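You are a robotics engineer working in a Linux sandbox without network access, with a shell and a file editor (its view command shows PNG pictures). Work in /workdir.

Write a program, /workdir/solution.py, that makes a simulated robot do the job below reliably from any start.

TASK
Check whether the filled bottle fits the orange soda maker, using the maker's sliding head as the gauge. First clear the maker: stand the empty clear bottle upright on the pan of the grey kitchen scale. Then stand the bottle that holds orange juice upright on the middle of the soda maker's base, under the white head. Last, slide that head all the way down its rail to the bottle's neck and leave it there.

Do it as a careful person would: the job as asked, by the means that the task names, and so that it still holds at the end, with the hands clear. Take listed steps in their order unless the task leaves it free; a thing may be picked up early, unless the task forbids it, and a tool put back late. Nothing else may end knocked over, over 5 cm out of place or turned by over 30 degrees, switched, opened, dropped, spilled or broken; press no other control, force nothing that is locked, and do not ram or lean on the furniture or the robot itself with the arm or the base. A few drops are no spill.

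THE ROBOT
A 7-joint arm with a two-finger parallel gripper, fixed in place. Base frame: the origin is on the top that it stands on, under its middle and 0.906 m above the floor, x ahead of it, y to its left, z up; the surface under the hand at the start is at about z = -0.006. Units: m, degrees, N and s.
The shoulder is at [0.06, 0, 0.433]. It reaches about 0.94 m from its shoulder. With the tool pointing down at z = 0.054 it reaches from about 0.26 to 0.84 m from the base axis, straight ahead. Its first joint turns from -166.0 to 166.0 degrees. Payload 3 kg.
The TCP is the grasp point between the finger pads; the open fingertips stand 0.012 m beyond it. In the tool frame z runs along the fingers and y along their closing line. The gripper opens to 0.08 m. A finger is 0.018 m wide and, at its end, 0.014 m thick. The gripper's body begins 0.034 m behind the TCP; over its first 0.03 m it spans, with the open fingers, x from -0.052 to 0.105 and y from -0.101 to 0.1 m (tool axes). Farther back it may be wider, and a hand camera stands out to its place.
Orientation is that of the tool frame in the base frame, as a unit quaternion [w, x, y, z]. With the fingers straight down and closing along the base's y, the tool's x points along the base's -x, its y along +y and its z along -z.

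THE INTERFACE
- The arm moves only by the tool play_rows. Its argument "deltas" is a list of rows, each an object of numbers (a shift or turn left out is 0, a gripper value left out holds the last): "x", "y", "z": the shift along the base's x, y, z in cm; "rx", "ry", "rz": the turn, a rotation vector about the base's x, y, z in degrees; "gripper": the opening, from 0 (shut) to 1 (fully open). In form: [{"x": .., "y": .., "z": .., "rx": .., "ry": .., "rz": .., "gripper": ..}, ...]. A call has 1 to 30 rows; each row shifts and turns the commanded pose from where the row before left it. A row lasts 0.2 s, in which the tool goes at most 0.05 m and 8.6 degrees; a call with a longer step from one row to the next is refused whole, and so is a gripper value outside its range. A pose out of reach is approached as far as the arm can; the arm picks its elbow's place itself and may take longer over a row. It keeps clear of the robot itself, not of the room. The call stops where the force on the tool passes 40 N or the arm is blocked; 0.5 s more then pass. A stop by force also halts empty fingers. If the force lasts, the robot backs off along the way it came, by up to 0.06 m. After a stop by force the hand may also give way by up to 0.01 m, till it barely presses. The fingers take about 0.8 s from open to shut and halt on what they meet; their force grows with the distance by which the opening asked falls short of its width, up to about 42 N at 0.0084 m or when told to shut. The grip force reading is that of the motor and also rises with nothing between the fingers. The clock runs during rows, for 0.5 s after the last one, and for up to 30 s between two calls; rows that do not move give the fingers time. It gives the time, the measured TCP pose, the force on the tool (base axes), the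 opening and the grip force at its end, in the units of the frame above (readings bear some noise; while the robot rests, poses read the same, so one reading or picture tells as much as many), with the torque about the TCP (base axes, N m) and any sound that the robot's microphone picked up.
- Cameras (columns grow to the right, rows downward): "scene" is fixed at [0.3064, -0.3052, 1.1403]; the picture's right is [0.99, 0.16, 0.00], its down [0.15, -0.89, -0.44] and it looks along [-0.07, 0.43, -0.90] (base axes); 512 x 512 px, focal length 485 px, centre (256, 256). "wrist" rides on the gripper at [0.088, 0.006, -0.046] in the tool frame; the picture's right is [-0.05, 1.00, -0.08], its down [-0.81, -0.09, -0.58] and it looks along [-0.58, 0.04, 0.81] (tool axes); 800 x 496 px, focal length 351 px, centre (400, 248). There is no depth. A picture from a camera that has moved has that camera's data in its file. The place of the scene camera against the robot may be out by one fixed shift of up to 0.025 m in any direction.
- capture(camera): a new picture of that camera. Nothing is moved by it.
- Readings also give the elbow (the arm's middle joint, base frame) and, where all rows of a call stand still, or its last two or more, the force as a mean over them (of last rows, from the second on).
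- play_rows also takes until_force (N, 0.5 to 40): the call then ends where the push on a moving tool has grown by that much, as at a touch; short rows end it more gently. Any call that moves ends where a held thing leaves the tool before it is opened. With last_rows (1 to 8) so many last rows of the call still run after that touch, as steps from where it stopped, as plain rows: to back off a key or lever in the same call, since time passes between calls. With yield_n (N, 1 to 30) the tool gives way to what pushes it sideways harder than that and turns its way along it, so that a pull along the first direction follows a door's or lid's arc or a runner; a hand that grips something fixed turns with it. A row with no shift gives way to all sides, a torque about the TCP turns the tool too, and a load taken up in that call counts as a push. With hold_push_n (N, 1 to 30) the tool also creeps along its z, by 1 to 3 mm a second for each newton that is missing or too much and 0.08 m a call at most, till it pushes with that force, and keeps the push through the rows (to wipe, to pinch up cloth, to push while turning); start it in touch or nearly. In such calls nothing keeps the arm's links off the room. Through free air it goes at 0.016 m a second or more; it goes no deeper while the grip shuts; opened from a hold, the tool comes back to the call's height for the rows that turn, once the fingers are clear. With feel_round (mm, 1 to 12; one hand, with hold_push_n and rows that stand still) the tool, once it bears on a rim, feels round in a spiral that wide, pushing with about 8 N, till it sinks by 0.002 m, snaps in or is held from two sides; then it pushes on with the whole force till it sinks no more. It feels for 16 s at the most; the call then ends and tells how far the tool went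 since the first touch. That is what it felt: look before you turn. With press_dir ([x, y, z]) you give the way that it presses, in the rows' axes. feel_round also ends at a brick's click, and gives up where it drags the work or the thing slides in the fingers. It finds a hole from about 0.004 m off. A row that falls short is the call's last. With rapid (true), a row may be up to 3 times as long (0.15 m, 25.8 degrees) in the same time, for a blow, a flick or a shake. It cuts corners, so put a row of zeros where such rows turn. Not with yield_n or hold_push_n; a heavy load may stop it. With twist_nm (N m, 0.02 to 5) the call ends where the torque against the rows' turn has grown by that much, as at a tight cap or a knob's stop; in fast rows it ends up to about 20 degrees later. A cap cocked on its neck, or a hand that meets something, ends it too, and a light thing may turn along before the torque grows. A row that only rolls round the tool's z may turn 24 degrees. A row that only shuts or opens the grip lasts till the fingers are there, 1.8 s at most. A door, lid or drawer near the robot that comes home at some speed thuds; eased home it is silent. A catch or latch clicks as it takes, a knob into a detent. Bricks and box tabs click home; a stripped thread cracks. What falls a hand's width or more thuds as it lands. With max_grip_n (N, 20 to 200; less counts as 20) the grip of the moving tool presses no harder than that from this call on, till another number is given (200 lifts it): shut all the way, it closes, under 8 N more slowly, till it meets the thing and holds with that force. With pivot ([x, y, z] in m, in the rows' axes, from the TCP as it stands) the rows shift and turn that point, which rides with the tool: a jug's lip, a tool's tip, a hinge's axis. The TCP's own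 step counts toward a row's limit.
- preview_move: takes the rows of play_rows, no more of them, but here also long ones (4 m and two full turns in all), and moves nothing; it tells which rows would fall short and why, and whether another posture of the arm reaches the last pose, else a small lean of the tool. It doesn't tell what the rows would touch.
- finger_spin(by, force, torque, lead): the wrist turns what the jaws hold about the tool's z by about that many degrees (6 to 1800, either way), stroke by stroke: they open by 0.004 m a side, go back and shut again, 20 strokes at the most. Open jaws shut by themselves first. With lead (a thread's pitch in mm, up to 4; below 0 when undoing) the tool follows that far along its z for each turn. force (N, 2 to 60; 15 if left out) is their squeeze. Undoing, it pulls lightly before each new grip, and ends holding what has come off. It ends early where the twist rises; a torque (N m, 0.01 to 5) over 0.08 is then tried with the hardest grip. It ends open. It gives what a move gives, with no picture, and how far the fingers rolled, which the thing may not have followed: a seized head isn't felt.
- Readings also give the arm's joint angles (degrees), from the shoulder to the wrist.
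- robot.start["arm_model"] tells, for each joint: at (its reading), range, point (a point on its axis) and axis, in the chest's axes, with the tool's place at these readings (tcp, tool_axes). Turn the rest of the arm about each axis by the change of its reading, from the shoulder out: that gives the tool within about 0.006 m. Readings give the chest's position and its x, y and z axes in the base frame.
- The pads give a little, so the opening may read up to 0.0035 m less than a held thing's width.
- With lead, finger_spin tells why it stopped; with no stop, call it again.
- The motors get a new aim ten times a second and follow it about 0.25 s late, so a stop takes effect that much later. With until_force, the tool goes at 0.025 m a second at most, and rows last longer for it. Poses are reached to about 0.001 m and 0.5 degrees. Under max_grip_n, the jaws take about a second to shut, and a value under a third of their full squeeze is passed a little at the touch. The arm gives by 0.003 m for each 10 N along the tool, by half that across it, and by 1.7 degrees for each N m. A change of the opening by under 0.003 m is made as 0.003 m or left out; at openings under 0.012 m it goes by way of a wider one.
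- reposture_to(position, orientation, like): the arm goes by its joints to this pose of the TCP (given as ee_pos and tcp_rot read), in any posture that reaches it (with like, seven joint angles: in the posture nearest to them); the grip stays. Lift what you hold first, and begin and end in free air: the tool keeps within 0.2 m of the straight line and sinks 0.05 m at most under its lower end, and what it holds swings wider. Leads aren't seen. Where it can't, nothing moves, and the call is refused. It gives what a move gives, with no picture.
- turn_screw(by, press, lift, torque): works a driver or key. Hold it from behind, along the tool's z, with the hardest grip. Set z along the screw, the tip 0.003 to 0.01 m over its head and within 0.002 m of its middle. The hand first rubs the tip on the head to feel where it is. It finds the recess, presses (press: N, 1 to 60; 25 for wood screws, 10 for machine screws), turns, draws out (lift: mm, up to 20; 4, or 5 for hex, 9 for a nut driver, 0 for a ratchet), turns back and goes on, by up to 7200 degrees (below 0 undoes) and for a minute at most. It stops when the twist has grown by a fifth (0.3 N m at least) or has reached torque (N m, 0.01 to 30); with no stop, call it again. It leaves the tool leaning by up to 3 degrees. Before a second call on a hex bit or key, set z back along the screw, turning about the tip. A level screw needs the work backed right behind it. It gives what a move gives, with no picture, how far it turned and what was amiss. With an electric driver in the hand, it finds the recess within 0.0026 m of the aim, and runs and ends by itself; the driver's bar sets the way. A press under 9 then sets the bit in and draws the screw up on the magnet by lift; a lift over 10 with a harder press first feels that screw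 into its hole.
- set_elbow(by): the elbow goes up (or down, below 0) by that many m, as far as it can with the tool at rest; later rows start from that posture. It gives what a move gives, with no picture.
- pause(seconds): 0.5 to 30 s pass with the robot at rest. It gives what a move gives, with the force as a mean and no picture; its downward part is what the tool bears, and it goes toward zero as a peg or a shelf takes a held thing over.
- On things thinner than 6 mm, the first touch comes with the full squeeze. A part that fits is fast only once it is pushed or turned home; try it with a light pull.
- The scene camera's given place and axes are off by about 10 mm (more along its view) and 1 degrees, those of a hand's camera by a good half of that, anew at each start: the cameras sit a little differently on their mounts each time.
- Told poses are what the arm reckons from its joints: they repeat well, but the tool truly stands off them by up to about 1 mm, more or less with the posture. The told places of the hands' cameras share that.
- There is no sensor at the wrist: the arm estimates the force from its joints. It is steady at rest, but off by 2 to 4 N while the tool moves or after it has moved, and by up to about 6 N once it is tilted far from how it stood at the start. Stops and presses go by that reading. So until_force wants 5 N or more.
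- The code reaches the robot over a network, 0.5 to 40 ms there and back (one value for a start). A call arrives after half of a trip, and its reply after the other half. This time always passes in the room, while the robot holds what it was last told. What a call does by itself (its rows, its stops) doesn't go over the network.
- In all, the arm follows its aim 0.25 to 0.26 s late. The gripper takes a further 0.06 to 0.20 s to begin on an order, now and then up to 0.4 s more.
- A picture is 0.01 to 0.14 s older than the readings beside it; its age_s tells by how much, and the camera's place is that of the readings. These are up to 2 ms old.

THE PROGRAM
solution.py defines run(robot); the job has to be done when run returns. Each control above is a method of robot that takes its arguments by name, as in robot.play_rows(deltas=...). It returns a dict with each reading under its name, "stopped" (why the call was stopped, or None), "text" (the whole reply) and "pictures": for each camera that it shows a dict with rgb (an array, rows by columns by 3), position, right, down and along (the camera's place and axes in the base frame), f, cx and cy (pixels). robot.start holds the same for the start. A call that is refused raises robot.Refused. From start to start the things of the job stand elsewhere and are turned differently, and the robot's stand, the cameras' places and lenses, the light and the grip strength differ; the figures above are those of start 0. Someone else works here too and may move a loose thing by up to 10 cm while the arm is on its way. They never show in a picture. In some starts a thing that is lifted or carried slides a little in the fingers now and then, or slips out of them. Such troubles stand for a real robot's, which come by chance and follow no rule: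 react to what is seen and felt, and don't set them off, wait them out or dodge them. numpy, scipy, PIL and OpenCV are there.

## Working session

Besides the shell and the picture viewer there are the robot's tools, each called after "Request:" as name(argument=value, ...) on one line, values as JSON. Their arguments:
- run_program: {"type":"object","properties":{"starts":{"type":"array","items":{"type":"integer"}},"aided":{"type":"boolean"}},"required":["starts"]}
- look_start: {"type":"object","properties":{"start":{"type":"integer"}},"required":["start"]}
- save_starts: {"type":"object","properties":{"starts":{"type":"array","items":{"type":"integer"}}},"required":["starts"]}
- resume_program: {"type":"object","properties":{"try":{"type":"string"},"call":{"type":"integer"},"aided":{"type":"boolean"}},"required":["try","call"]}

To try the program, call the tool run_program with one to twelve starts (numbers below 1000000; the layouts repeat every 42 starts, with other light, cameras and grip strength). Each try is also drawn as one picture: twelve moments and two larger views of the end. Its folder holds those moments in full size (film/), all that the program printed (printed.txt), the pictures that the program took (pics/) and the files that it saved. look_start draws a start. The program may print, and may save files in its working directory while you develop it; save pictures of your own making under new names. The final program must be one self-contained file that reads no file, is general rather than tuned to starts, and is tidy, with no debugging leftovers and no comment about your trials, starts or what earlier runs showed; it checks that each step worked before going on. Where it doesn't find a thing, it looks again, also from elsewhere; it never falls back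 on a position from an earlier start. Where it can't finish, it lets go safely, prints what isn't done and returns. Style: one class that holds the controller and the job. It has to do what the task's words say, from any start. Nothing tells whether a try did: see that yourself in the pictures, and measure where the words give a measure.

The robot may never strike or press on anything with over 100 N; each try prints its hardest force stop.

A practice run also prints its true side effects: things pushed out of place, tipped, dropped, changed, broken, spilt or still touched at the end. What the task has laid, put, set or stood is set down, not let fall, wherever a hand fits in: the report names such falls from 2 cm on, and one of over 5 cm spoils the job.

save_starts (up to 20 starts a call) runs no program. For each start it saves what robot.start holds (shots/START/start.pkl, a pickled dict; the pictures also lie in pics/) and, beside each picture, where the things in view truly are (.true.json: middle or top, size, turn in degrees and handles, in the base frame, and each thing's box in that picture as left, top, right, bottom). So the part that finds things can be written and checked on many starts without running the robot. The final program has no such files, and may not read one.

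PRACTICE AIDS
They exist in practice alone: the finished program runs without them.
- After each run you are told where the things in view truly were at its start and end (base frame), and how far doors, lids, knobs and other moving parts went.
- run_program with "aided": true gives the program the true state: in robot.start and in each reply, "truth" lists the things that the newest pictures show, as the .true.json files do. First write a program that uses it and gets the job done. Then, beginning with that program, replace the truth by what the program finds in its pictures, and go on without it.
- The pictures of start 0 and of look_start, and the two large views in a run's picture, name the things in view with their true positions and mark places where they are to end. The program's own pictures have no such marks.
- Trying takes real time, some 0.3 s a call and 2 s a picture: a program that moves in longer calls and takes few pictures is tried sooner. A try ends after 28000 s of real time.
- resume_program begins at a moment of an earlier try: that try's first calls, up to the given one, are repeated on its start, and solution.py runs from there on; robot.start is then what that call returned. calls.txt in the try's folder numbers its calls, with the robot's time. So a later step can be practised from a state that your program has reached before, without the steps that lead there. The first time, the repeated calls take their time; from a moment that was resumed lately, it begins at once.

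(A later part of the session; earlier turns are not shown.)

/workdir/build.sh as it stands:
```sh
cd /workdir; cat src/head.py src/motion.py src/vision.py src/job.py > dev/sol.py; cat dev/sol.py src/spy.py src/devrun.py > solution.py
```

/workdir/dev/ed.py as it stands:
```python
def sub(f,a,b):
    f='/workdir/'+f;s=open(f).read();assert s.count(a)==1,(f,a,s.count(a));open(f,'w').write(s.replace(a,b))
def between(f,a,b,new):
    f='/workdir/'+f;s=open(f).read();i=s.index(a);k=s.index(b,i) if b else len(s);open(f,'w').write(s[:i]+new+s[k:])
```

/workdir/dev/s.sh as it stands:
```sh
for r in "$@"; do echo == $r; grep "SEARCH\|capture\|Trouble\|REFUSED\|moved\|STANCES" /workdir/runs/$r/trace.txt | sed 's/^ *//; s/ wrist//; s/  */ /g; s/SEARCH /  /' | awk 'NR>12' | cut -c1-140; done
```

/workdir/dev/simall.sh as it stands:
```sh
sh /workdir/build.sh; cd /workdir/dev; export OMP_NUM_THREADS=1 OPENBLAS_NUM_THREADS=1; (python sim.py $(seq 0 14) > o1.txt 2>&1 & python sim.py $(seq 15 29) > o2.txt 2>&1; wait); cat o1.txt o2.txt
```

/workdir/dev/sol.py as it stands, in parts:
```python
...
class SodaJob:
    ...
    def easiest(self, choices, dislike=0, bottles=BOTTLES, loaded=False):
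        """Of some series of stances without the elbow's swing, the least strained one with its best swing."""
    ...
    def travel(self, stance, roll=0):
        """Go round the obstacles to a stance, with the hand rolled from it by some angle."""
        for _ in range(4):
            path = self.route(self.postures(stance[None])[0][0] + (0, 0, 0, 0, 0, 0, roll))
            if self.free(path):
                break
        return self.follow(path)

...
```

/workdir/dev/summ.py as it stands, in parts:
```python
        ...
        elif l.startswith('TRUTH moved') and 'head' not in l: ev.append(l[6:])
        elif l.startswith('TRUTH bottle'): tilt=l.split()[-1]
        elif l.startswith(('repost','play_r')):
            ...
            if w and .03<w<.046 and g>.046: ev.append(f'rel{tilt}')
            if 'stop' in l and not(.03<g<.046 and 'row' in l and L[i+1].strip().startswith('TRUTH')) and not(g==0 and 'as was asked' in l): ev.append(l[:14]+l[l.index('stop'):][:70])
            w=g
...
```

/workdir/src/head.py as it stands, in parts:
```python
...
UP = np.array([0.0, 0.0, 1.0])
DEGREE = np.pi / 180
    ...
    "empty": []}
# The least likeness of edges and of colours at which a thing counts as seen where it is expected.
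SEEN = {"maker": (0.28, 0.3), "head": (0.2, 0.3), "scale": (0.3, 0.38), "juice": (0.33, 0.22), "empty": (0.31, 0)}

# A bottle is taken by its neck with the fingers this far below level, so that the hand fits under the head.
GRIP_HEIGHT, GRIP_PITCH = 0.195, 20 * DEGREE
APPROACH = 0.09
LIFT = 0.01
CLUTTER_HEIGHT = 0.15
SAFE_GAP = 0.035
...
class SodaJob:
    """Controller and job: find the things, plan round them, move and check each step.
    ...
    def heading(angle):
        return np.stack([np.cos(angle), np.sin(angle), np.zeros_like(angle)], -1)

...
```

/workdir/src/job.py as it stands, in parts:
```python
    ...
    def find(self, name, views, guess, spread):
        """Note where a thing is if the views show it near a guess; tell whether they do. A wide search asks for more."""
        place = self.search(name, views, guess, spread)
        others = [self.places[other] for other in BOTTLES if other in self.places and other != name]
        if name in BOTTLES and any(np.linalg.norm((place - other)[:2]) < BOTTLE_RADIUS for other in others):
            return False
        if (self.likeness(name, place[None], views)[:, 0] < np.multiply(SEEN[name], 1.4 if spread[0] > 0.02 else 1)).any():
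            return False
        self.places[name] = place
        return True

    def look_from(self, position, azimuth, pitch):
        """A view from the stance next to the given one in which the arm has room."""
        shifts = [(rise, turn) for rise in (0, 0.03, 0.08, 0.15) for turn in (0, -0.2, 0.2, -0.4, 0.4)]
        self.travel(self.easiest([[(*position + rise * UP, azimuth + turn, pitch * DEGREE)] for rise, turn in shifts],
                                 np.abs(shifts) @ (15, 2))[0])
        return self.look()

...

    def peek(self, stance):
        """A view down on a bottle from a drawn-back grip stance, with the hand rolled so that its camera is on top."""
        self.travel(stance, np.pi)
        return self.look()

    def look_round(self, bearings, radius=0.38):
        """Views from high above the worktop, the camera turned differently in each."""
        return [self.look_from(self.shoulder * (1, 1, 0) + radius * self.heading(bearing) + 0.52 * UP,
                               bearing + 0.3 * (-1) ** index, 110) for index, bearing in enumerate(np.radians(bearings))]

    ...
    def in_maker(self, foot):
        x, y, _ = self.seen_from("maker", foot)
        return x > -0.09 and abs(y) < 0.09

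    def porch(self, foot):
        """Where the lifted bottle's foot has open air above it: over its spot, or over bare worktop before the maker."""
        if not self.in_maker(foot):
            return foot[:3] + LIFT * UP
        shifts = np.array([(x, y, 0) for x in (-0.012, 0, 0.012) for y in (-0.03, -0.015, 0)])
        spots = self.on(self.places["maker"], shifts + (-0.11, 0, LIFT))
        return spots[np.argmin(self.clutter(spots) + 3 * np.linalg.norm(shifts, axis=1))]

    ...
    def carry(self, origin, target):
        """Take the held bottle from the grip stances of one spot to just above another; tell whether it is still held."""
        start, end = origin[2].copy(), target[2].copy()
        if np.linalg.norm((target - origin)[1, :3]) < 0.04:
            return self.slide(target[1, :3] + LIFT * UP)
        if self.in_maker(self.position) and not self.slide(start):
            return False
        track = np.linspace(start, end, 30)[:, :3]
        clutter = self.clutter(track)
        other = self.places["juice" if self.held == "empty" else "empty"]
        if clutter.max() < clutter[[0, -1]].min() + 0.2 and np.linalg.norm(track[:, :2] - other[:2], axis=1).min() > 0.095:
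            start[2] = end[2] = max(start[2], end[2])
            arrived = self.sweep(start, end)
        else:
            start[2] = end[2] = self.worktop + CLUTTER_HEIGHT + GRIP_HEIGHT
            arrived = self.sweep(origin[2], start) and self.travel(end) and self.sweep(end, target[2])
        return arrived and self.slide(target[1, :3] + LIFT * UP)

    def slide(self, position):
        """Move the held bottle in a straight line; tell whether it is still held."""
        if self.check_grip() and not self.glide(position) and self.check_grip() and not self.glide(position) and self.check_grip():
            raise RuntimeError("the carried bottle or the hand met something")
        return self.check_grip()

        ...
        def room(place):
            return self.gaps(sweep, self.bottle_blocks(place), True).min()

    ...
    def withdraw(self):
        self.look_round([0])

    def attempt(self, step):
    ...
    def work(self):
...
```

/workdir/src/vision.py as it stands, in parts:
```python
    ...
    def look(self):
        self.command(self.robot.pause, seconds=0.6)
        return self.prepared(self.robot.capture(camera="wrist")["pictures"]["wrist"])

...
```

Request:
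run_program(starts=[6,9,10,13,14,15,16,17,18,29], aided=true)

```text
start 6: the program ran to its end; ended at 244 s after 139 calls; force stops 0; side effects: none; picture: runs/014_start6/film.png
truly, at the start (base frame, m): soda bottle middle [0.484, 0.336, 0.109], turned -95.0 degrees; kitchen scale pan top [0.226, -0.222, 0.008], turned -88.0 degrees; soda bottle middle [0.339, 0.249, 0.093], turned 75.0 degrees; soda maker base top [0.484, 0.336, 0.006], turned -95.0 degrees; soda maker head middle [0.505, 0.334, 0.307], slid to 0.0004 (shut 0.0, open 0.075); citrus press lever middle [0.53, 0.139, 0.302], turned to 59.9 degrees (shut -8.0, open 70.0); soda maker gas button middle [0.608, 0.325, 0.353], slid to -0.0 (shut 0.0, open 0.003); kitchen window sash middle [0.723, -0.099, 0.474], slid to -0.0 (shut 0.0, open 0.305); churn crank middle [0.519, -0.1, 0.195], turned to -0.0 degrees (shut 0.0, open 360.0)
truly, at the end (base frame, m): soda bottle middle [0.228, -0.22, 0.111], turned 125.0 degrees; kitchen scale pan top [0.226, -0.222, 0.008], turned -88.0 degrees; soda bottle middle [0.483, 0.335, 0.109], turned 100.0 degrees; soda maker base top [0.484, 0.336, 0.006], turned -95.0 degrees; soda maker head middle [0.505, 0.334, 0.233], slid to 0.075 (shut 0.0, open 0.075); citrus press lever middle [0.53, 0.139, 0.302], turned to 59.9 degrees (shut -8.0, open 70.0); kitchen window sash middle [0.723, -0.099, 0.474], slid to -0.0 (shut 0.0, open 0.305); churn crank middle [0.519, -0.1, 0.195], turned to -0.0 degrees (shut 0.0, open 360.0)
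truly, parts that move: soda maker head slides from 0 (shut) to 75 (open) mm: 0.4 at the start, 0.4 to 75 on the way, 75 at the end; citrus press lever turns from -8 (shut) to 70 (open) degrees: 59.9 at the start, 59.9 to 59.9 on the way, 59.9 at the end; soda maker gas button slides from 0 (shut) to 3 (open) mm: -0 at the start, -0 to -0 on the way, -0 at the end; kitchen window sash slides from 0 (shut) to 305 (open) mm: -0 at the start, -0 to -0 on the way, -0 at the end; churn crank turns from 0 (shut) to 360 (open) degrees: -0 at the start, -0 to -0 on the way, -0 at the end; stand mixer speed dial turns from 0 (shut) to 120 (open) degrees: 0 at the start, 0 to 0 on the way, 0 at the end; stand mixer head turns from 0 (shut) to 50 (open) degrees: -0 at the start, -0 to -0 on the way, -0 at the end; pepper mill crank turns from 0 (shut) to 360 (open) degrees: -0 at the start, -0 to -0 on the way, -0 at the end
 Done: the juice bottle fits the soda maker.

start 9: the program ran to its end; ended at 204 s after 118 calls; force stops 0; side effects: none; picture: runs/014_start9/film.png
truly, at the start (base frame, m): soda bottle middle [0.534, 0.328, 0.116], turned -102.0 degrees; kitchen scale pan top [0.231, -0.233, 0.015], turned -95.0 degrees; soda bottle middle [0.372, 0.199, 0.1], turned 121.0 degrees; soda maker base top [0.534, 0.328, 0.013], turned -102.0 degrees; soda maker head middle [0.555, 0.323, 0.314], slid to 0.0004 (shut 0.0, open 0.075); kitchen window sash middle [0.739, -0.118, 0.481], slid to -0.0 (shut 0.0, open 0.305); citrus press lever middle [0.574, 0.124, 0.309], turned to 59.9 degrees (shut -8.0, open 70.0); churn crank middle [0.587, -0.12, 0.201], turned to -0.0 degrees (shut 0.0, open 360.0); pepper mill crank middle [0.533,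 -0.28, 0.151], turned to -0.0 degrees (shut 0.0, open 360.0)
truly, at the end (base frame, m): soda bottle middle [0.232, -0.232, 0.118], turned 125.0 degrees; soda bottle middle [0.533, 0.328, 0.116], turned 151.0 degrees; soda maker base top [0.534, 0.328, 0.013], turned -102.0 degrees; soda maker head middle [0.555, 0.323, 0.239], slid to 0.075 (shut 0.0, open 0.075); citrus press lever middle [0.574, 0.124, 0.309], turned to 59.9 degrees (shut -8.0, open 70.0); kitchen window sash middle [0.739, -0.118, 0.481], slid to -0.0 (shut 0.0, open 0.305); churn crank middle [0.587, -0.12, 0.201], turned to -0.0 degrees (shut 0.0, open 360.0); soda maker gas button middle [0.656, 0.302, 0.359], slid to -0.0 (shut 0.0, open 0.003)
truly, parts that move: soda maker head slides from 0 (shut) to 75 (open) mm: 0.4 at the start, 0.4 to 75 on the way, 75 at the end; kitchen window sash slides from 0 (shut) to 305 (open) mm: -0 at the start, -0 to -0 on the way, -0 at the end; citrus press lever turns from -8 (shut) to 70 (open) degrees: 59.9 at the start, 59.9 to 59.9 on the way, 59.9 at the end; churn crank turns from 0 (shut) to 360 (open) degrees: -0 at the start, -0 to -0 on the way, -0 at the end; pepper mill crank turns from 0 (shut) to 360 (open) degrees: -0 at the start, -0 to -0 on the way, -0 at the end; soda maker gas button slides from 0 (shut) to 3 (open) mm: -0 at the start, -0 to -0 on the way, -0 at the end; stand mixer speed dial turns from 0 (shut) to 120 (open) degrees: 0 at the start, 0 to 0 on the way, 0 at the end; stand mixer head turns from 0 (shut) to 50 (open) degrees: -0 at the start, -0 to -0 on the way, -0 at the end
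 Done: the juice bottle fits the soda maker.

start 10: the program ran to its end; ended at 244 s after 143 calls; force stops 0; side effects: none; picture: runs/014_start10/film.png
truly, at the start (base frame, m): soda bottle middle [0.525, 0.401, 0.117], turned -85.0 degrees; kitchen scale pan top [0.287, -0.159, 0.016], turned -103.0 degrees; soda bottle middle [0.397, 0.389, 0.101], turned -142.0 degrees; soda maker base top [0.525, 0.401, 0.014], turned -85.0 degrees; soda maker head middle [0.546, 0.403, 0.315], slid to 0.0004 (shut 0.0, open 0.075); soda maker gas button middle [0.649, 0.412, 0.361], slid to -0.0 (shut 0.0, open 0.003); citrus press lever middle [0.568, 0.203, 0.31], turned to 59.9 degrees (shut -8.0, open 70.0); stand mixer speed dial middle [0.596, 0.548, 0.286], turned to 0.0 degrees (shut 0.0, open 120.0); stand mixer head middle [0.525, 0.624, 0.284], turned to -0.0 degrees (shut 0.0, open 50.0)
truly, at the end (base frame, m): soda bottle middle [0.288, -0.155, 0.119], turned 147.0 degrees; soda bottle middle [0.525, 0.402, 0.117], turned -151.0 degrees; soda maker head middle [0.546, 0.403, 0.241], slid to 0.075 (shut 0.0, open 0.075); citrus press lever middle [0.568, 0.203, 0.31], turned to 59.9 degrees (shut -8.0, open 70.0); churn crank middle [0.539, -0.016, 0.203], turned to -0.0 degrees (shut 0.0, open 360.0); kitchen window sash middle [0.774, -0.032, 0.483], slid to -0.0 (shut 0.0, open 0.305); pepper mill crank middle [0.581, -0.21, 0.153], turned to -0.0 degrees (shut 0.0, open 360.0)
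truly, parts that move: soda maker head slides from 0 (shut) to 75 (open) mm: 0.4 at the start, 0.4 to 75 on the way, 75 at the end; soda maker gas button slides from 0 (shut) to 3 (open) mm: -0 at the start, -0 to -0 on the way, -0 at the end; citrus press lever turns from -8 (shut) to 70 (open) degrees: 59.9 at the start, 59.9 to 59.9 on the way, 59.9 at the end; stand mixer speed dial turns from 0 (shut) to 120 (open) degrees: 0 at the start, 0 to 0 on the way, 0 at the end; stand mixer head turns from 0 (shut) to 50 (open) degrees: -0 at the start, -0 to -0 on the way, -0 at the end; churn crank turns from 0 (shut) to 360 (open) degrees: -0 at the start, -0 to -0 on the way, -0 at the end; kitchen window sash slides from 0 (shut) to 305 (open) mm: -0 at the start, -0 to -0 on the way, -0 at the end; pepper mill crank turns from 0 (shut) to 360 (open) degrees: -0 at the start, -0 to -0 on the way, -0 at the end
 Done: the juice bottle fits the soda maker.

start 13: the program ran to its end; ended at 205 s after 116 calls; force stops 0; side effects: none; picture: runs/014_start13/film.png
truly, at the start (base frame, m): soda bottle middle [0.51, 0.251, 0.119], turned -101.0 degrees; kitchen scale pan top [0.258, -0.322, 0.018], turned -87.0 degrees; soda bottle middle [0.367, 0.094, 0.103], turned 72.0 degrees; soda maker base top [0.51, 0.251, 0.016], turned -101.0 degrees; soda maker head middle [0.531, 0.247, 0.316], slid to 0.0008 (shut 0.0, open 0.075); kitchen window sash middle [0.76, -0.177, 0.484], slid to -0.0 (shut 0.0, open 0.305); kitchen window lock middle [0.759, -0.177, 0.707], turned to 0.0 degrees (shut 0.0, open 90.0); citrus press lever middle [0.572, 0.059, 0.312], turned to 59.9 degrees (shut -8.0, open 70.0); churn crank middle [0.59,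 -0.142, 0.204], turned to -0.0 degrees (shut 0.0, open 360.0)
truly, at the end (base frame, m): soda bottle middle [0.261, -0.319, 0.121], turned 120.0 degrees; soda bottle middle [0.508, 0.251, 0.119], turned 109.0 degrees; soda maker head middle [0.531, 0.247, 0.242], slid to 0.075 (shut 0.0, open 0.075); citrus press lever middle [0.572, 0.059, 0.312], turned to 59.9 degrees (shut -8.0, open 70.0); kitchen window sash middle [0.76, -0.177, 0.484], slid to -0.0 (shut 0.0, open 0.305); churn crank middle [0.59, -0.142, 0.204], turned to -0.0 degrees (shut 0.0, open 360.0); kitchen window lock middle [0.759, -0.177, 0.707], turned to 0.0 degrees (shut 0.0, open 90.0)
truly, parts that move: soda maker head slides from 0 (shut) to 75 (open) mm: 0.8 at the start, 0.8 to 75 on the way, 75 at the end; kitchen window sash slides from 0 (shut) to 305 (open) mm: -0 at the start, -0 to -0 on the way, -0 at the end; kitchen window lock turns from 0 (shut) to 90 (open) degrees: 0 at the start, 0 to 0 on the way, 0 at the end; citrus press lever turns from -8 (shut) to 70 (open) degrees: 59.9 at the start, 59.9 to 59.9 on the way, 59.9 at the end; churn crank turns from 0 (shut) to 360 (open) degrees: -0 at the start, -0 to -0 on the way, -0 at the end; soda maker gas button slides from 0 (shut) to 3 (open) mm: -0 at the start, -0 to -0 on the way, -0 at the end; stand mixer speed dial turns from 0 (shut) to 120 (open) degrees: 0 at the start, 0 to 0 on the way, 0 at the end; stand mixer head turns from 0 (shut) to 50 (open) degrees: -0 at the start, -0 to -0 on the way, -0 at the end
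 Done: the juice bottle fits the soda maker.

start 14: the program ran to its end; ended at 248 s after 144 calls; force stops 0; side effects: none; picture: runs/014_start14/film.png
truly, at the start (base frame, m): soda bottle middle [0.423, 0.431, 0.118], turned -89.0 degrees; kitchen scale pan top [0.265, -0.137, 0.017], turned -98.0 degrees; soda bottle middle [0.274, 0.428, 0.102], turned 12.0 degrees; soda maker base top [0.423, 0.431, 0.015], turned -89.0 degrees; soda maker head middle [0.445, 0.432, 0.316], slid to 0.0004 (shut 0.0, open 0.075); kitchen window sash middle [0.727, 0.037, 0.483], slid to -0.0 (shut 0.0, open 0.305); citrus press lever middle [0.516, 0.254, 0.311], turned to 59.9 degrees (shut -8.0, open 70.0); churn crank middle [0.595, 0.013, 0.203], turned to -0.0 degrees (shut 0.0, open 360.0)
truly, at the end (base frame, m): soda bottle middle [0.267, -0.135, 0.12], turned 123.0 degrees; kitchen scale pan top [0.265, -0.137, 0.017], turned -98.0 degrees; soda bottle middle [0.421, 0.432, 0.118], turned 9.0 degrees; soda maker head middle [0.445, 0.432, 0.241], slid to 0.075 (shut 0.0, open 0.075); kitchen window sash middle [0.727, 0.037, 0.483], slid to -0.0 (shut 0.0, open 0.305); citrus press lever middle [0.516, 0.254, 0.311], turned to 59.9 degrees (shut -8.0, open 70.0); churn crank middle [0.595, 0.013, 0.203], turned to -0.0 degrees (shut 0.0, open 360.0); pepper mill crank middle [0.554, -0.16, 0.153], turned to -0.0 degrees (shut 0.0, open 360.0)
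truly, parts that move: soda maker head slides from 0 (shut) to 75 (open) mm: 0.4 at the start, 0.4 to 75 on the way, 75 at the end; kitchen window sash slides from 0 (shut) to 305 (open) mm: -0 at the start, -0 to -0 on the way, -0 at the end; citrus press lever turns from -8 (shut) to 70 (open) degrees: 59.9 at the start, 59.9 to 59.9 on the way, 59.9 at the end; churn crank turns from 0 (shut) to 360 (open) degrees: -0 at the start, -0 to -0 on the way, -0 at the end; soda maker gas button slides from 0 (shut) to 3 (open) mm: -0 at the start, -0 to -0 on the way, -0 at the end; stand mixer speed dial turns from 0 (shut) to 120 (open) degrees: 0 at the start, 0 to 0 on the way, 0 at the end; stand mixer head turns from 0 (shut) to 50 (open) degrees: -0 at the start, -0 to -0 on the way, -0 at the end; pepper mill crank turns from 0 (shut) to 360 (open) degrees: -0 at the start, -0 to -0 on the way, -0 at the end
 Done: the juice bottle fits the soda maker.

start 15: the program ran to its end; ended at 211 s after 119 calls; force stops 0; side effects: none; picture: runs/014_start15/film.png
truly, at the start (base frame, m): soda bottle middle [0.602, -0.088, 0.112], turned -136.0 degrees; kitchen scale pan top [0.038, -0.308, 0.011], turned -150.0 degrees; soda bottle middle [0.405, -0.111, 0.096], turned 79.0 degrees; soda maker base top [0.602, -0.088, 0.009], turned -136.0 degrees; soda maker head middle [0.617, -0.103, 0.31], slid to 0.0004 (shut 0.0, open 0.075); citrus press lever middle [0.505, -0.274, 0.305], turned to 59.9 degrees (shut -8.0, open 70.0); kitchen window sash middle [0.46, -0.573, 0.477], slid to -0.0 (shut 0.0, open 0.305); churn crank middle [0.299, -0.354, 0.197], turned to -0.0 degrees (shut 0.0, open 360.0)
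truly, at the end (base frame, m): soda bottle middle [0.04, -0.308, 0.114], turned 104.0 degrees; kitchen scale pan top [0.038, -0.308, 0.011], turned -150.0 degrees; soda bottle middle [0.6, -0.086, 0.112], turned 122.0 degrees; soda maker base top [0.602, -0.088, 0.009], turned -136.0 degrees; soda maker head middle [0.617, -0.103, 0.235], slid to 0.075 (shut 0.0, open 0.075); soda maker gas button middle [0.689, -0.177, 0.355], slid to -0.0 (shut 0.0, open 0.003); citrus press lever middle [0.505, -0.274, 0.305], turned to 59.9 degrees (shut -8.0, open 70.0); stand mixer speed dial middle [0.76, -0.046, 0.281], turned to 0.0 degrees (shut 0.0, open 120.0); stand mixer head middle [0.766, 0.058, 0.278], turned to -0.0 degrees (shut 0.0, open 50.0)
truly, parts that move: soda maker head slides from 0 (shut) to 75 (open) mm: 0.4 at the start, 0.4 to 75 on the way, 75 at the end; citrus press lever turns from -8 (shut) to 70 (open) degrees: 59.9 at the start, 59.9 to 59.9 on the way, 59.9 at the end; kitchen window sash slides from 0 (shut) to 305 (open) mm: -0 at the start, -0 to -0 on the way, -0 at the end; churn crank turns from 0 (shut) to 360 (open) degrees: -0 at the start, -0 to -0 on the way, -0 at the end; soda maker gas button slides from 0 (shut) to 3 (open) mm: -0 at the start, -0 to -0 on the way, -0 at the end; stand mixer head turns from 0 (shut) to 50 (open) degrees: -0 at the start, -0 to -0 on the way, -0 at the end; stand mixer speed dial turns from 0 (shut) to 120 (open) degrees: 0 at the start, 0 to 0 on the way, 0 at the end; pepper mill crank turns from 0 (shut) to 360 (open) degrees: -0 at the start, -0 to -0 on the way, -0 at the end
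 Done: the juice bottle fits the soda maker.

start 16: the program ran to its end; ended at 238 s after 139 calls; force stops 0; side effects: none; picture: runs/014_start16/film.png
truly, at the start (base frame, m): soda bottle middle [0.498, 0.349, 0.111], turned -83.0 degrees; kitchen scale pan top [0.288, -0.211, 0.01], turned -98.0 degrees; soda bottle middle [0.351, 0.277, 0.095], turned -25.0 degrees; soda maker base top [0.498, 0.349, 0.008], turned -83.0 degrees; soda maker head middle [0.52, 0.351, 0.309], slid to 0.0004 (shut 0.0, open 0.075); stand mixer head middle [0.493, 0.584, 0.277], turned to -0.0 degrees (shut 0.0, open 50.0); soda maker gas button middle [0.622, 0.364, 0.354], slid to -0.0 (shut 0.0, open 0.003); stand mixer speed dial middle [0.566, 0.51, 0.28], turned to 0.0 degrees (shut 0.0, open 120.0); citrus press lever middle [0.566, 0.168, 0.304], turned to 59.9 degrees (shut -8.0, open 70.0)
truly, at the end (base frame, m): soda bottle middle [0.288, -0.21, 0.113], turned 156.0 degrees; soda bottle middle [0.496, 0.35, 0.111], turned 1.0 degrees; soda maker head middle [0.52, 0.351, 0.234], slid to 0.075 (shut 0.0, open 0.075); citrus press lever middle [0.566, 0.168, 0.304], turned to 59.9 degrees (shut -8.0, open 70.0); kitchen window sash middle [0.759, -0.065, 0.476], slid to -0.0 (shut 0.0, open 0.305); churn crank middle [0.641, -0.057, 0.196], turned to -0.0 degrees (shut 0.0, open 360.0)
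truly, parts that move: soda maker head slides from 0 (shut) to 75 (open) mm: 0.4 at the start, 0.4 to 75 on the way, 75 at the end; stand mixer head turns from 0 (shut) to 50 (open) degrees: -0 at the start, -0 to -0 on the way, -0 at the end; soda maker gas button slides from 0 (shut) to 3 (open) mm: -0 at the start, -0 to -0 on the way, -0 at the end; stand mixer speed dial turns from 0 (shut) to 120 (open) degrees: 0 at the start, 0 to 0 on the way, 0 at the end; citrus press lever turns from -8 (shut) to 70 (open) degrees: 59.9 at the start, 59.9 to 59.9 on the way, 59.9 at the end; kitchen window sash slides from 0 (shut) to 305 (open) mm: -0 at the start, -0 to -0 on the way, -0 at the end; churn crank turns from 0 (shut) to 360 (open) degrees: -0 at the start, -0 to -0 on the way, -0 at the end; pepper mill crank turns from 0 (shut) to 360 (open) degrees: -0 at the start, -0 to -0 on the way, -0 at the end
 Done: the juice bottle fits the soda maker.

start 17: the program ran to its end; ended at 241 s after 137 calls; force stops 0; side effects: none; picture: runs/014_start17/film.png
truly, at the start (base frame, m): soda bottle middle [0.599, -0.042, 0.115], turned -125.0 degrees; kitchen scale pan top [0.064, -0.3, 0.014], turned -138.0 degrees; soda bottle middle [0.421, -0.04, 0.099], turned 98.0 degrees; soda maker base top [0.599, -0.042, 0.012], turned -125.0 degrees; soda maker head middle [0.617, -0.054, 0.313], slid to 0.0004 (shut 0.0, open 0.075); citrus press lever middle [0.533, -0.215, 0.308], turned to 59.9 degrees (shut -8.0, open 70.0); soda maker gas button middle [0.701, -0.113, 0.358], slid to -0.0 (shut 0.0, open 0.003); stand mixer speed dial middle [0.761, 0.041, 0.284], turned to 0.0 degrees (shut 0.0, open 120.0); stand mixer head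 middle [0.756, 0.145, 0.281], turned to -0.0 degrees (shut 0.0, open 50.0); soda maker middle [0.644, -0.073, 0.176], turned -125.0 degrees; churn crank middle [0.35, -0.362, 0.2], turned to -0.0 degrees (shut 0.0, open 360.0)
truly, at the end (base frame, m): soda bottle middle [0.065, -0.3, 0.117], turned 110.0 degrees; kitchen scale pan top [0.064, -0.3, 0.014], turned -138.0 degrees; soda bottle middle [0.595, -0.038, 0.115], turned 141.0 degrees; soda maker head middle [0.617, -0.054, 0.238], slid to 0.075 (shut 0.0, open 0.075); citrus press lever middle [0.533, -0.215, 0.308], turned to 59.9 degrees (shut -8.0, open 70.0); soda maker gas button middle [0.701, -0.113, 0.358], slid to -0.0 (shut 0.0, open 0.003); stand mixer head middle [0.756, 0.145, 0.281], turned to -0.0 degrees (shut 0.0, open 50.0)
truly, parts that move: soda maker head slides from 0 (shut) to 75 (open) mm: 0.4 at the start, 0.4 to 75 on the way, 75 at the end; citrus press lever turns from -8 (shut) to 70 (open) degrees: 59.9 at the start, 59.9 to 59.9 on the way, 59.9 at the end; soda maker gas button slides from 0 (shut) to 3 (open) mm: -0 at the start, -0 to -0 on the way, -0 at the end; stand mixer speed dial turns from 0 (shut) to 120 (open) degrees: 0 at the start, 0 to 0 on the way, 0 at the end; stand mixer head turns from 0 (shut) to 50 (open) degrees: -0 at the start, -0 to -0 on the way, -0 at the end; churn crank turns from 0 (shut) to 360 (open) degrees: -0 at the start, -0 to -0 on the way, -0 at the end; kitchen window sash slides from 0 (shut) to 305 (open) mm: -0 at the start, -0 to -0 on the way, -0 at the end; pepper mill crank turns from 0 (shut) to 360 (open) degrees: -0 at the start, -0 to -0 on the way, -0 at the end
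 Done: the juice bottle fits the soda maker.

start 18: the program ran to its end; ended at 220 s after 131 calls; force stops 0; side effects: none; picture: runs/014_start18/film.png
truly, at the start (base frame, m): soda bottle middle [0.455, 0.377, 0.11], turned -95.0 degrees; kitchen scale pan top [0.294, -0.228, 0.009], turned -77.0 degrees; soda bottle middle [0.352, 0.164, 0.094], turned -112.0 degrees; soda maker base top [0.455, 0.377, 0.007], turned -95.0 degrees; soda maker head middle [0.477, 0.375, 0.308], slid to 0.0004 (shut 0.0, open 0.075); kitchen window sash middle [0.758, -0.016, 0.475], slid to -0.0 (shut 0.0, open 0.305); churn crank middle [0.551, -0.035, 0.195], turned to -0.0 degrees (shut 0.0, open 360.0); citrus press lever middle [0.541, 0.194, 0.303], turned to 59.9 degrees (shut -8.0, open 70.0); pepper mill crank middle [0.59, -0.218, 0.145], turned to -0.0 degrees (shut 0.0, open 360.0)
truly, at the end (base frame, m): soda bottle middle [0.296, -0.226, 0.112], turned 135.0 degrees; kitchen scale pan top [0.294, -0.228, 0.009], turned -77.0 degrees; soda bottle middle [0.455, 0.377, 0.11], turned -73.0 degrees; soda maker head middle [0.477, 0.375, 0.233], slid to 0.075 (shut 0.0, open 0.075); citrus press lever middle [0.541, 0.194, 0.303], turned to 59.9 degrees (shut -8.0, open 70.0); kitchen window sash middle [0.758, -0.016, 0.475], slid to -0.0 (shut 0.0, open 0.305); churn crank middle [0.551, -0.035, 0.195], turned to -0.0 degrees (shut 0.0, open 360.0); soda maker gas button middle [0.58, 0.366, 0.353], slid to -0.0 (shut 0.0, open 0.003)
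truly, parts that move: soda maker head slides from 0 (shut) to 75 (open) mm: 0.4 at the start, 0.4 to 75 on the way, 75 at the end; kitchen window sash slides from 0 (shut) to 305 (open) mm: -0 at the start, -0 to -0 on the way, -0 at the end; churn crank turns from 0 (shut) to 360 (open) degrees: -0 at the start, -0 to -0 on the way, -0 at the end; citrus press lever turns from -8 (shut) to 70 (open) degrees: 59.9 at the start, 59.9 to 59.9 on the way, 59.9 at the end; pepper mill crank turns from 0 (shut) to 360 (open) degrees: -0 at the start, -0 to -0 on the way, -0 at the end; soda maker gas button slides from 0 (shut) to 3 (open) mm: -0 at the start, -0 to -0 on the way, -0 at the end; stand mixer head turns from 0 (shut) to 50 (open) degrees: -0 at the start, -0 to -0 on the way, -0 at the end; stand mixer speed dial turns from 0 (shut) to 120 (open) degrees: 0 at the start, 0 to 0 on the way, 0 at the end
 Done: the juice bottle fits the soda maker.

start 29: the program ran to its end; ended at 296 s after 169 calls; force stops 0; side effects: none; picture: runs/014_start29/film.png
truly, at the start (base frame, m): soda bottle middle [0.436, 0.444, 0.115], turned -76.0 degrees; kitchen scale pan top [0.306, -0.136, 0.014], turned -92.0 degrees; soda bottle middle [0.285, 0.454, 0.099], turned -74.0 degrees; soda maker base top [0.436, 0.444, 0.012], turned -76.0 degrees; soda maker head middle [0.457, 0.449, 0.313], slid to 0.0004 (shut 0.0, open 0.075); stand mixer head middle [0.415, 0.681, 0.281], turned to -0.0 degrees (shut 0.0, open 50.0)
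truly, at the end (base frame, m): soda bottle middle [0.306, -0.138, 0.117], turned 165.0 degrees; kitchen scale pan top [0.306, -0.136, 0.014], turned -92.0 degrees; soda bottle middle [0.434, 0.444, 0.115], turned -102.0 degrees; soda maker head middle [0.457, 0.449, 0.238], slid to 0.075 (shut 0.0, open 0.075); kitchen window sash middle [0.758, 0.07, 0.48], slid to -0.0 (shut 0.0, open 0.305); churn crank middle [0.556, 0.072, 0.2], turned to -0.0 degrees (shut 0.0, open 360.0); citrus press lever middle [0.523, 0.269, 0.308], turned to 59.9 degrees (shut -8.0, open 70.0); pepper mill crank middle [0.594, -0.135, 0.15], turned to -0.0 degrees (shut 0.0, open 360.0)
truly, parts that move: soda maker head slides from 0 (shut) to 75 (open) mm: 0.4 at the start, 0.4 to 75 on the way, 75 at the end; stand mixer head turns from 0 (shut) to 50 (open) degrees: -0 at the start, -0 to -0 on the way, -0 at the end; citrus press lever turns from -8 (shut) to 70 (open) degrees: 59.9 at the start, 59.9 to 59.9 on the way, 59.9 at the end; soda maker gas button slides from 0 (shut) to 3 (open) mm: -0 at the start, -0 to -0 on the way, -0 at the end; kitchen window sash slides from 0 (shut) to 305 (open) mm: -0 at the start, -0 to -0 on the way, -0 at the end; churn crank turns from 0 (shut) to 360 (open) degrees: -0 at the start, -0 to -0 on the way, -0 at the end; pepper mill crank turns from 0 (shut) to 360 (open) degrees: -0 at the start, -0 to -0 on the way, -0 at the end; jar sealer door turns from 0 (shut) to 110 (open) degrees: 0 at the start, 0 to 0 on the way, 0 at the end
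 Done: the juice bottle fits the soda maker.
```

```bash
cd /workdir/dev && sed -i "s/ and L\[i+1\].strip().startswith('TRUTH'))/ and int(l.split()[1])<22 and any(' g 0.04[6-9]' and re.search(r' g 0.04[6-9]',x) for x in L[i+1:i+4]))/" summ.py && python summ.py 014; for s in 18 29; do grep "TRUTH bottle\|STANCES\|capture" ../runs/014_start$s/trace.txt | sed 's/^ *//; s/TRUTH bottle//; s/ wrist//; s/capture //; s/strain.*//; s/  */ /g' | tr '\n' ';' | cut -c1-3500; echo; done
```

```text
014_start10 ref 1 wide 0 F 12 m:0.47/0.3/4 s:0.69/0.9/1 e:0.44/0.0/3 j:0.62/0.7/4 h:0.51/1.0/0 rel0; rel1; rel0
014_start13 ref 0 wide 0 F 14 m:0.62/0.8/1 s:0.75/0.9/1 e:0.37/0.0/3 j:0.63/0.7/3 h:0.39/1.0/0 grip 0.0436->0.0425 t71.9; rel1; rel0
014_start14 ref 1 wide 0 F 10 m:0.44/0.4/4 s:0.66/0.9/2 e:0.33/0.0/3 j:0.54/0.6/2 h:0.39/1.0/0 rel2; rel0; rel1
014_start15 ref 1 wide 0 F 12 m:0.59/0.8/4 s:0.68/0.8/1 e:0.47/0.0/2 j:0.68/0.8/2 h:0.50/1.0/0 rel0; rel0
014_start16 ref 1 wide 0 F 11 m:0.55/0.4/1 s:0.73/0.9/1 e:0.40/0.0/2 j:0.63/0.7/2 h:0.48/1.0/0 rel0; rel0; rel1
014_start17 ref 0 wide 0 F 12 m:0.62/0.6/3 s:0.70/0.9/1 e:0.37/0.0/3 j:0.56/0.8/2 h:0.42/0.9/0 rel0; rel0; rel0
014_start18 ref 0 wide 0 F 17 m:0.57/0.7/2 s:0.71/0.9/1 e:0.24/0.0/2 j:0.63/0.1/1 h:0.46/1.0/0 rel0; rel0
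014_start29 ref 0 wide 0 F 11 m:0.57/0.4/3 s:0.69/0.9/0 e:0.40/0.0/1 j:0.69/0.3/1 h:0.43/1.0/0 rel0; rel0; grip 0.0437->0.0 t178.0; repost 0 178.0stopped: the held thing left the tool; the commanded pose is now the m; rel0
014_start6 ref 0 wide 0 F 8 m:0.60/0.5/3 s:0.71/0.9/1 e:0.42/0.0/2 j:0.72/0.2/1 h:0.51/1.0/0 rel0; rel0; rel0
014_start9 ref 1 wide 0 F 15 m:0.56/0.6/4 s:0.73/0.9/1 e:0.36/0.0/2 j:0.58/0.8/1 h:0.39/1.0/0 rel0; rel0
 [0.455 0.377 0.11 ] tilt 0; [0.352 0.164 0.094] tilt 0;0 survey/look_round;1 survey/look_round;2 survey/look_round;3 survey/look_round;4 survey/look_at_maker;5 survey/look_at_maker;6 survey/look_at_maker;STANCES rel [0.001 0.001 0. ] psi 7.0 swing -30.0 ;STANCES rel [-0.105 -0.616 0.002] psi -121.0 swing 0.0 ;7 clear_maker/pick/look_at;8 clear_maker/pick/peek; [0.455 0.376 0.119] tilt 0; [0.344 0.388 0.119] tilt 0; [0.343 0.387 0.161] tilt 0; [0.343 0.389 0.202] tilt 1; [0.344 0.398 0.244] tilt 8; [0.312 0.302 0.245] tilt 5; [0.168 0.18 0.299] tilt 0; [0.225 0.108 0.327] tilt 1; [0.245 0.028 0.358] tilt 0; [ 0.252 -0.075 0.281] tilt 0; [ 0.297 -0.229 0.243] tilt 2; [ 0.295 -0.227 0.202] tilt 0; [ 0.294 -0.226 0.162] tilt 0; [ 0.294 -0.227 0.121] tilt 0; [ 0.295 -0.227 0.112] tilt 0;9 clear_maker/peek;10 clear_maker/seek/look_at;11 clear_maker/seek/look_at;12 clear_maker/inspect_scale/look_at;STANCES rel [-0.083 -0.222 -0.016] psi -27.0 swing 0.0 ;STANCES rel [0. 0. 0.] psi 11.0 swing -15.0 ;13 load_maker/pick/look_at;14 load_maker/pick/peek; [0.352 0.165 0.103] tilt 0; [0.352 0.164 0.119] tilt 0; [0.35 0.209 0.119] tilt 0; [0.348 0.254 0.119] tilt 0; [0.347 0.298 0.119] tilt 0; [0.345 0.342 0.119] tilt 0;15 load_maker/peek;16 load_maker/seek/look_at;17 load_maker/look_at_maker;18 load_maker/look_at_maker;19 load_maker/look_at_maker;20 lower_head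;21 inspect_scale/look_at;22 withdraw/look_round;

 [0.436 0.444 0.115] tilt 0; [0.285 0.454 0.099] tilt 0;0 survey/look_round;1 survey/look_round;2 survey/look_round;3 survey/look_round;4 survey/look_at_maker;5 survey/look_at_maker;6 survey/look_at_maker;STANCES rel [0.001 0.001 0. ] psi 2.0 swing -15.0 ;STANCES rel [-0.144 0.046 -0.016] psi 36.0 swing -45.0 ;STANCES rel [-0.14 -0.14 -0.016] psi -30.0 swing 0.0 ;7 clear_maker/pick/look_at;8 clear_maker/pick/peek; [0.285 0.454 0.109] tilt 0; [0.296 0.418 0.109] tilt 0; [0.305 0.382 0.109] tilt 0; [0.314 0.346 0.106] tilt 0; [0.323 0.31 0.106] tilt 0; [0.333 0.274 0.106] tilt 0; [0.332 0.275 0.099] tilt 0;9 clear_maker/peek;STANCES rel [0.001 0.001 0. ] psi 2.0 swing -15.0 ;STANCES rel [-0.262 -0.532 0.002] psi -121.0 swing 0.0 ;10 clear_maker/pick/look_at;11 clear_maker/pick/peek; [0.436 0.444 0.124] tilt 0; [0.318 0.415 0.115] tilt 0; [0.32 0.415 0.115] tilt 0; [0.319 0.416 0.157] tilt 0; [0.319 0.417 0.197] tilt 1; [0.316 0.428 0.24 ] tilt 7; [0.31 0.379 0.23 ] tilt 6; [0.241 0.351 0.255] tilt 6; [0.159 0.209 0.252] tilt 0; [0.266 0.104 0.243] tilt 0; [ 0.311 -0.14 0.239] tilt 3; [ 0.305 -0.138 0.198] tilt 0; [ 0.306 -0.138 0.157] tilt 0; [ 0.306 -0.138 0.117] tilt 0;12 clear_maker/peek;13 clear_maker/inspect_scale/look_at;STANCES rel [-0.14 -0.139 -0.016] psi -30.0 swing 0.0 ;STANCES rel [0. 0. 0.] psi 2.0 swing -15.0 ;14 load_maker/pick/look_at;15 load_maker/pick/peek; [0.33 0.276 0.109] tilt 0; [0.331 0.276 0.125] tilt 0; [0.326 0.322 0.125] tilt 0; [0.324 0.355 0.099] tilt 0;16 load_maker/peek;17 load_maker/look_at_maker;18 load_maker/look_at_maker;19 load_maker/look_at_maker;STANCES rel [-0.129 -0.059 -0.016] psi -15.0 swing 0.0 ;STANCES rel [0. 0. 0.] psi 2.0 swing -15.0 ;20 load_maker/pick/look_at;21 load_maker/pick/peek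; [0.324 0.355 0.109] tilt 0; [0.324 0.355 0.125] tilt 0; [0.32 0.385 0.124] tilt 0; [0.316 0.415 0.124] tilt 0; [0.434 0.444 0.125] tilt 0; [0.434 0.445 0.115] tilt 0;22 load_maker/peek;23 load_maker/look_at_maker;24 load_maker/look_at_maker;25 load_maker/look_at_maker;26 lower_head;27 inspect_scale/look_at;28 withdraw/look_round;
```

```bash
cd /workdir/dev && python - <<'E'
from ed import *
between('src/head.py','# The least likeness','\n# A bottle is taken','''# The least likeness of edges and of colours at which a thing counts as seen: in a wide search, and where it is expected.
SEEN_ANEW = {"maker": (0.38, 0.4), "scale": (0.42, 0.5), "juice": (0.45, 0.25), "empty": (0.43, 0)}
SEEN_AGAIN = {"maker": (0.33, 0.1), "scale": (0.4, 0.4), "juice": (0.42, 0), "empty": (0.31, 0), "head": (0.2, 0.3)}
''')
sub('src/head.py','LIFT = 0.01\n','LIFT, PORCH_LIFT = 0.011, 0.02\n')
sub('src/job.py','np.multiply(SEEN[name], 1.4 if spread[0] > 0.02 else 1)','(SEEN_ANEW if spread[0] > 0.02 else SEEN_AGAIN)[name]')
sub('src/job.py',' A wide search asks for more.','')
between('src/job.py','    def look_from(','    def peek(','''    def hover(self, point, azimuth, pitch, back=0, freedom=0.4):
        """Hang the hand some way back from a point, raised and turned as far as the arm needs it to have room."""
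        shifts = [(rise, turn) for rise in (0, 0.03, 0.08, 0.15) for turn in np.arange(-freedom, freedom + 0.1, 0.2)]
        choices = [[(*point + rise * UP - back * self.heading(azimuth + turn), azimuth + turn, pitch * DEGREE)] for rise, turn in shifts]
        self.travel(self.easiest(choices, np.abs(shifts) @ (15, 1.3))[0])

    def look_from(self, *stance, **leeway):
        self.hover(*stance, **leeway)
        return self.look()

    def look_at(self, place, azimuth, height):
        return self.look_from(place[:3] + height * UP, azimuth, 100, back=0.1, freedom=3)

''')
sub('src/job.py','return foot[:3] + LIFT * UP','return foot[:3] + PORCH_LIFT * UP')
sub('src/job.py','(-0.11, 0, LIFT)','(-0.11, 0, PORCH_LIFT)')
sub('src/job.py','return arrived and self.slide(target[1, :3] + LIFT * UP)','return arrived and (not self.in_maker(target[1]) or self.slide(target[1, :3] + LIFT * UP))')
sub('src/job.py','        self.look_round([0])\n','        self.hover(np.array([0.42, 0, 0.54]), 0, 90)\n')
E
cat > ../src/run.py <<'E'


def run(robot):
    SodaJob(robot).work()
E
sh ../build.sh; sh simall.sh | awk '{print $1,$6,$8; for(i=1;i<=NF;i++) if($i=="|") {for(k=i+1;k<=NF;k++) printf "%s ",$k; print ";"}}' | tr '\n' ' '
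```

```text
0 10 2 head 9 bowl 15 lever 2 ; 1 10 2 head 9 bowl 14 lever 2 ; 2 9 2 head 9 bowl 15 lever 6 ; 3 8 2 head 9 lever 7 far 14 ; 4 11 2 head 9 bowl 17 lever 10 ; 5 11 2 head 8 bowl 17 lever 2 ; 6 9 2 head 9 bowl 15 lever 7 far 17 ; 7 10 2 head 9 bowl 15 lever 3 ; 8 15 2 pole 14 head 10 bowl 16 lever 5 juice 17 ; 9 13 2 head 9 bowl 14 lever 4 ; 10 13 2 head 10 mixer 17 bowl 17 lever 15 ; 11 13 2 head 6 lever 2 ; 12 10 2 head 10 bowl 16 far 16 ; 13 8 2 head 10 bowl 15 lever 10 ; 14 10 2 head 9 bowl 14 lever 2 ; 15 8 2 head 10 bowl 9 lever 14 ; 16 10 2 head 10 bowl 17 lever 13 ; 17 9 2 head 10 bowl 17 lever 13 ; 18 12 2 head 9 lever 2 ; 19 15 2 head 8 bowl 17 lever 4 ; 20 15 2 head 6 bowl 10 lever -6 juice 16 ; 21 11 2 head 8 lever 6 ; 22 9 2 head 10 bowl 17 lever 12 ; 23 10 2 head 10 bowl 17 lever 14 far 13 ; 24 8 2 head 9 bowl 16 lever 10 ; 25 8 2 head 9 bowl 16 lever -32 ; 26 10 2 head 10 bowl 17 lever 15 ; 27 8 2 head 10 bowl 17 ; 28 9 2 head 9 bowl 13 lever 12 far 17 ; 29 9 2 head 10 bowl -3 lever 15 ; 
```

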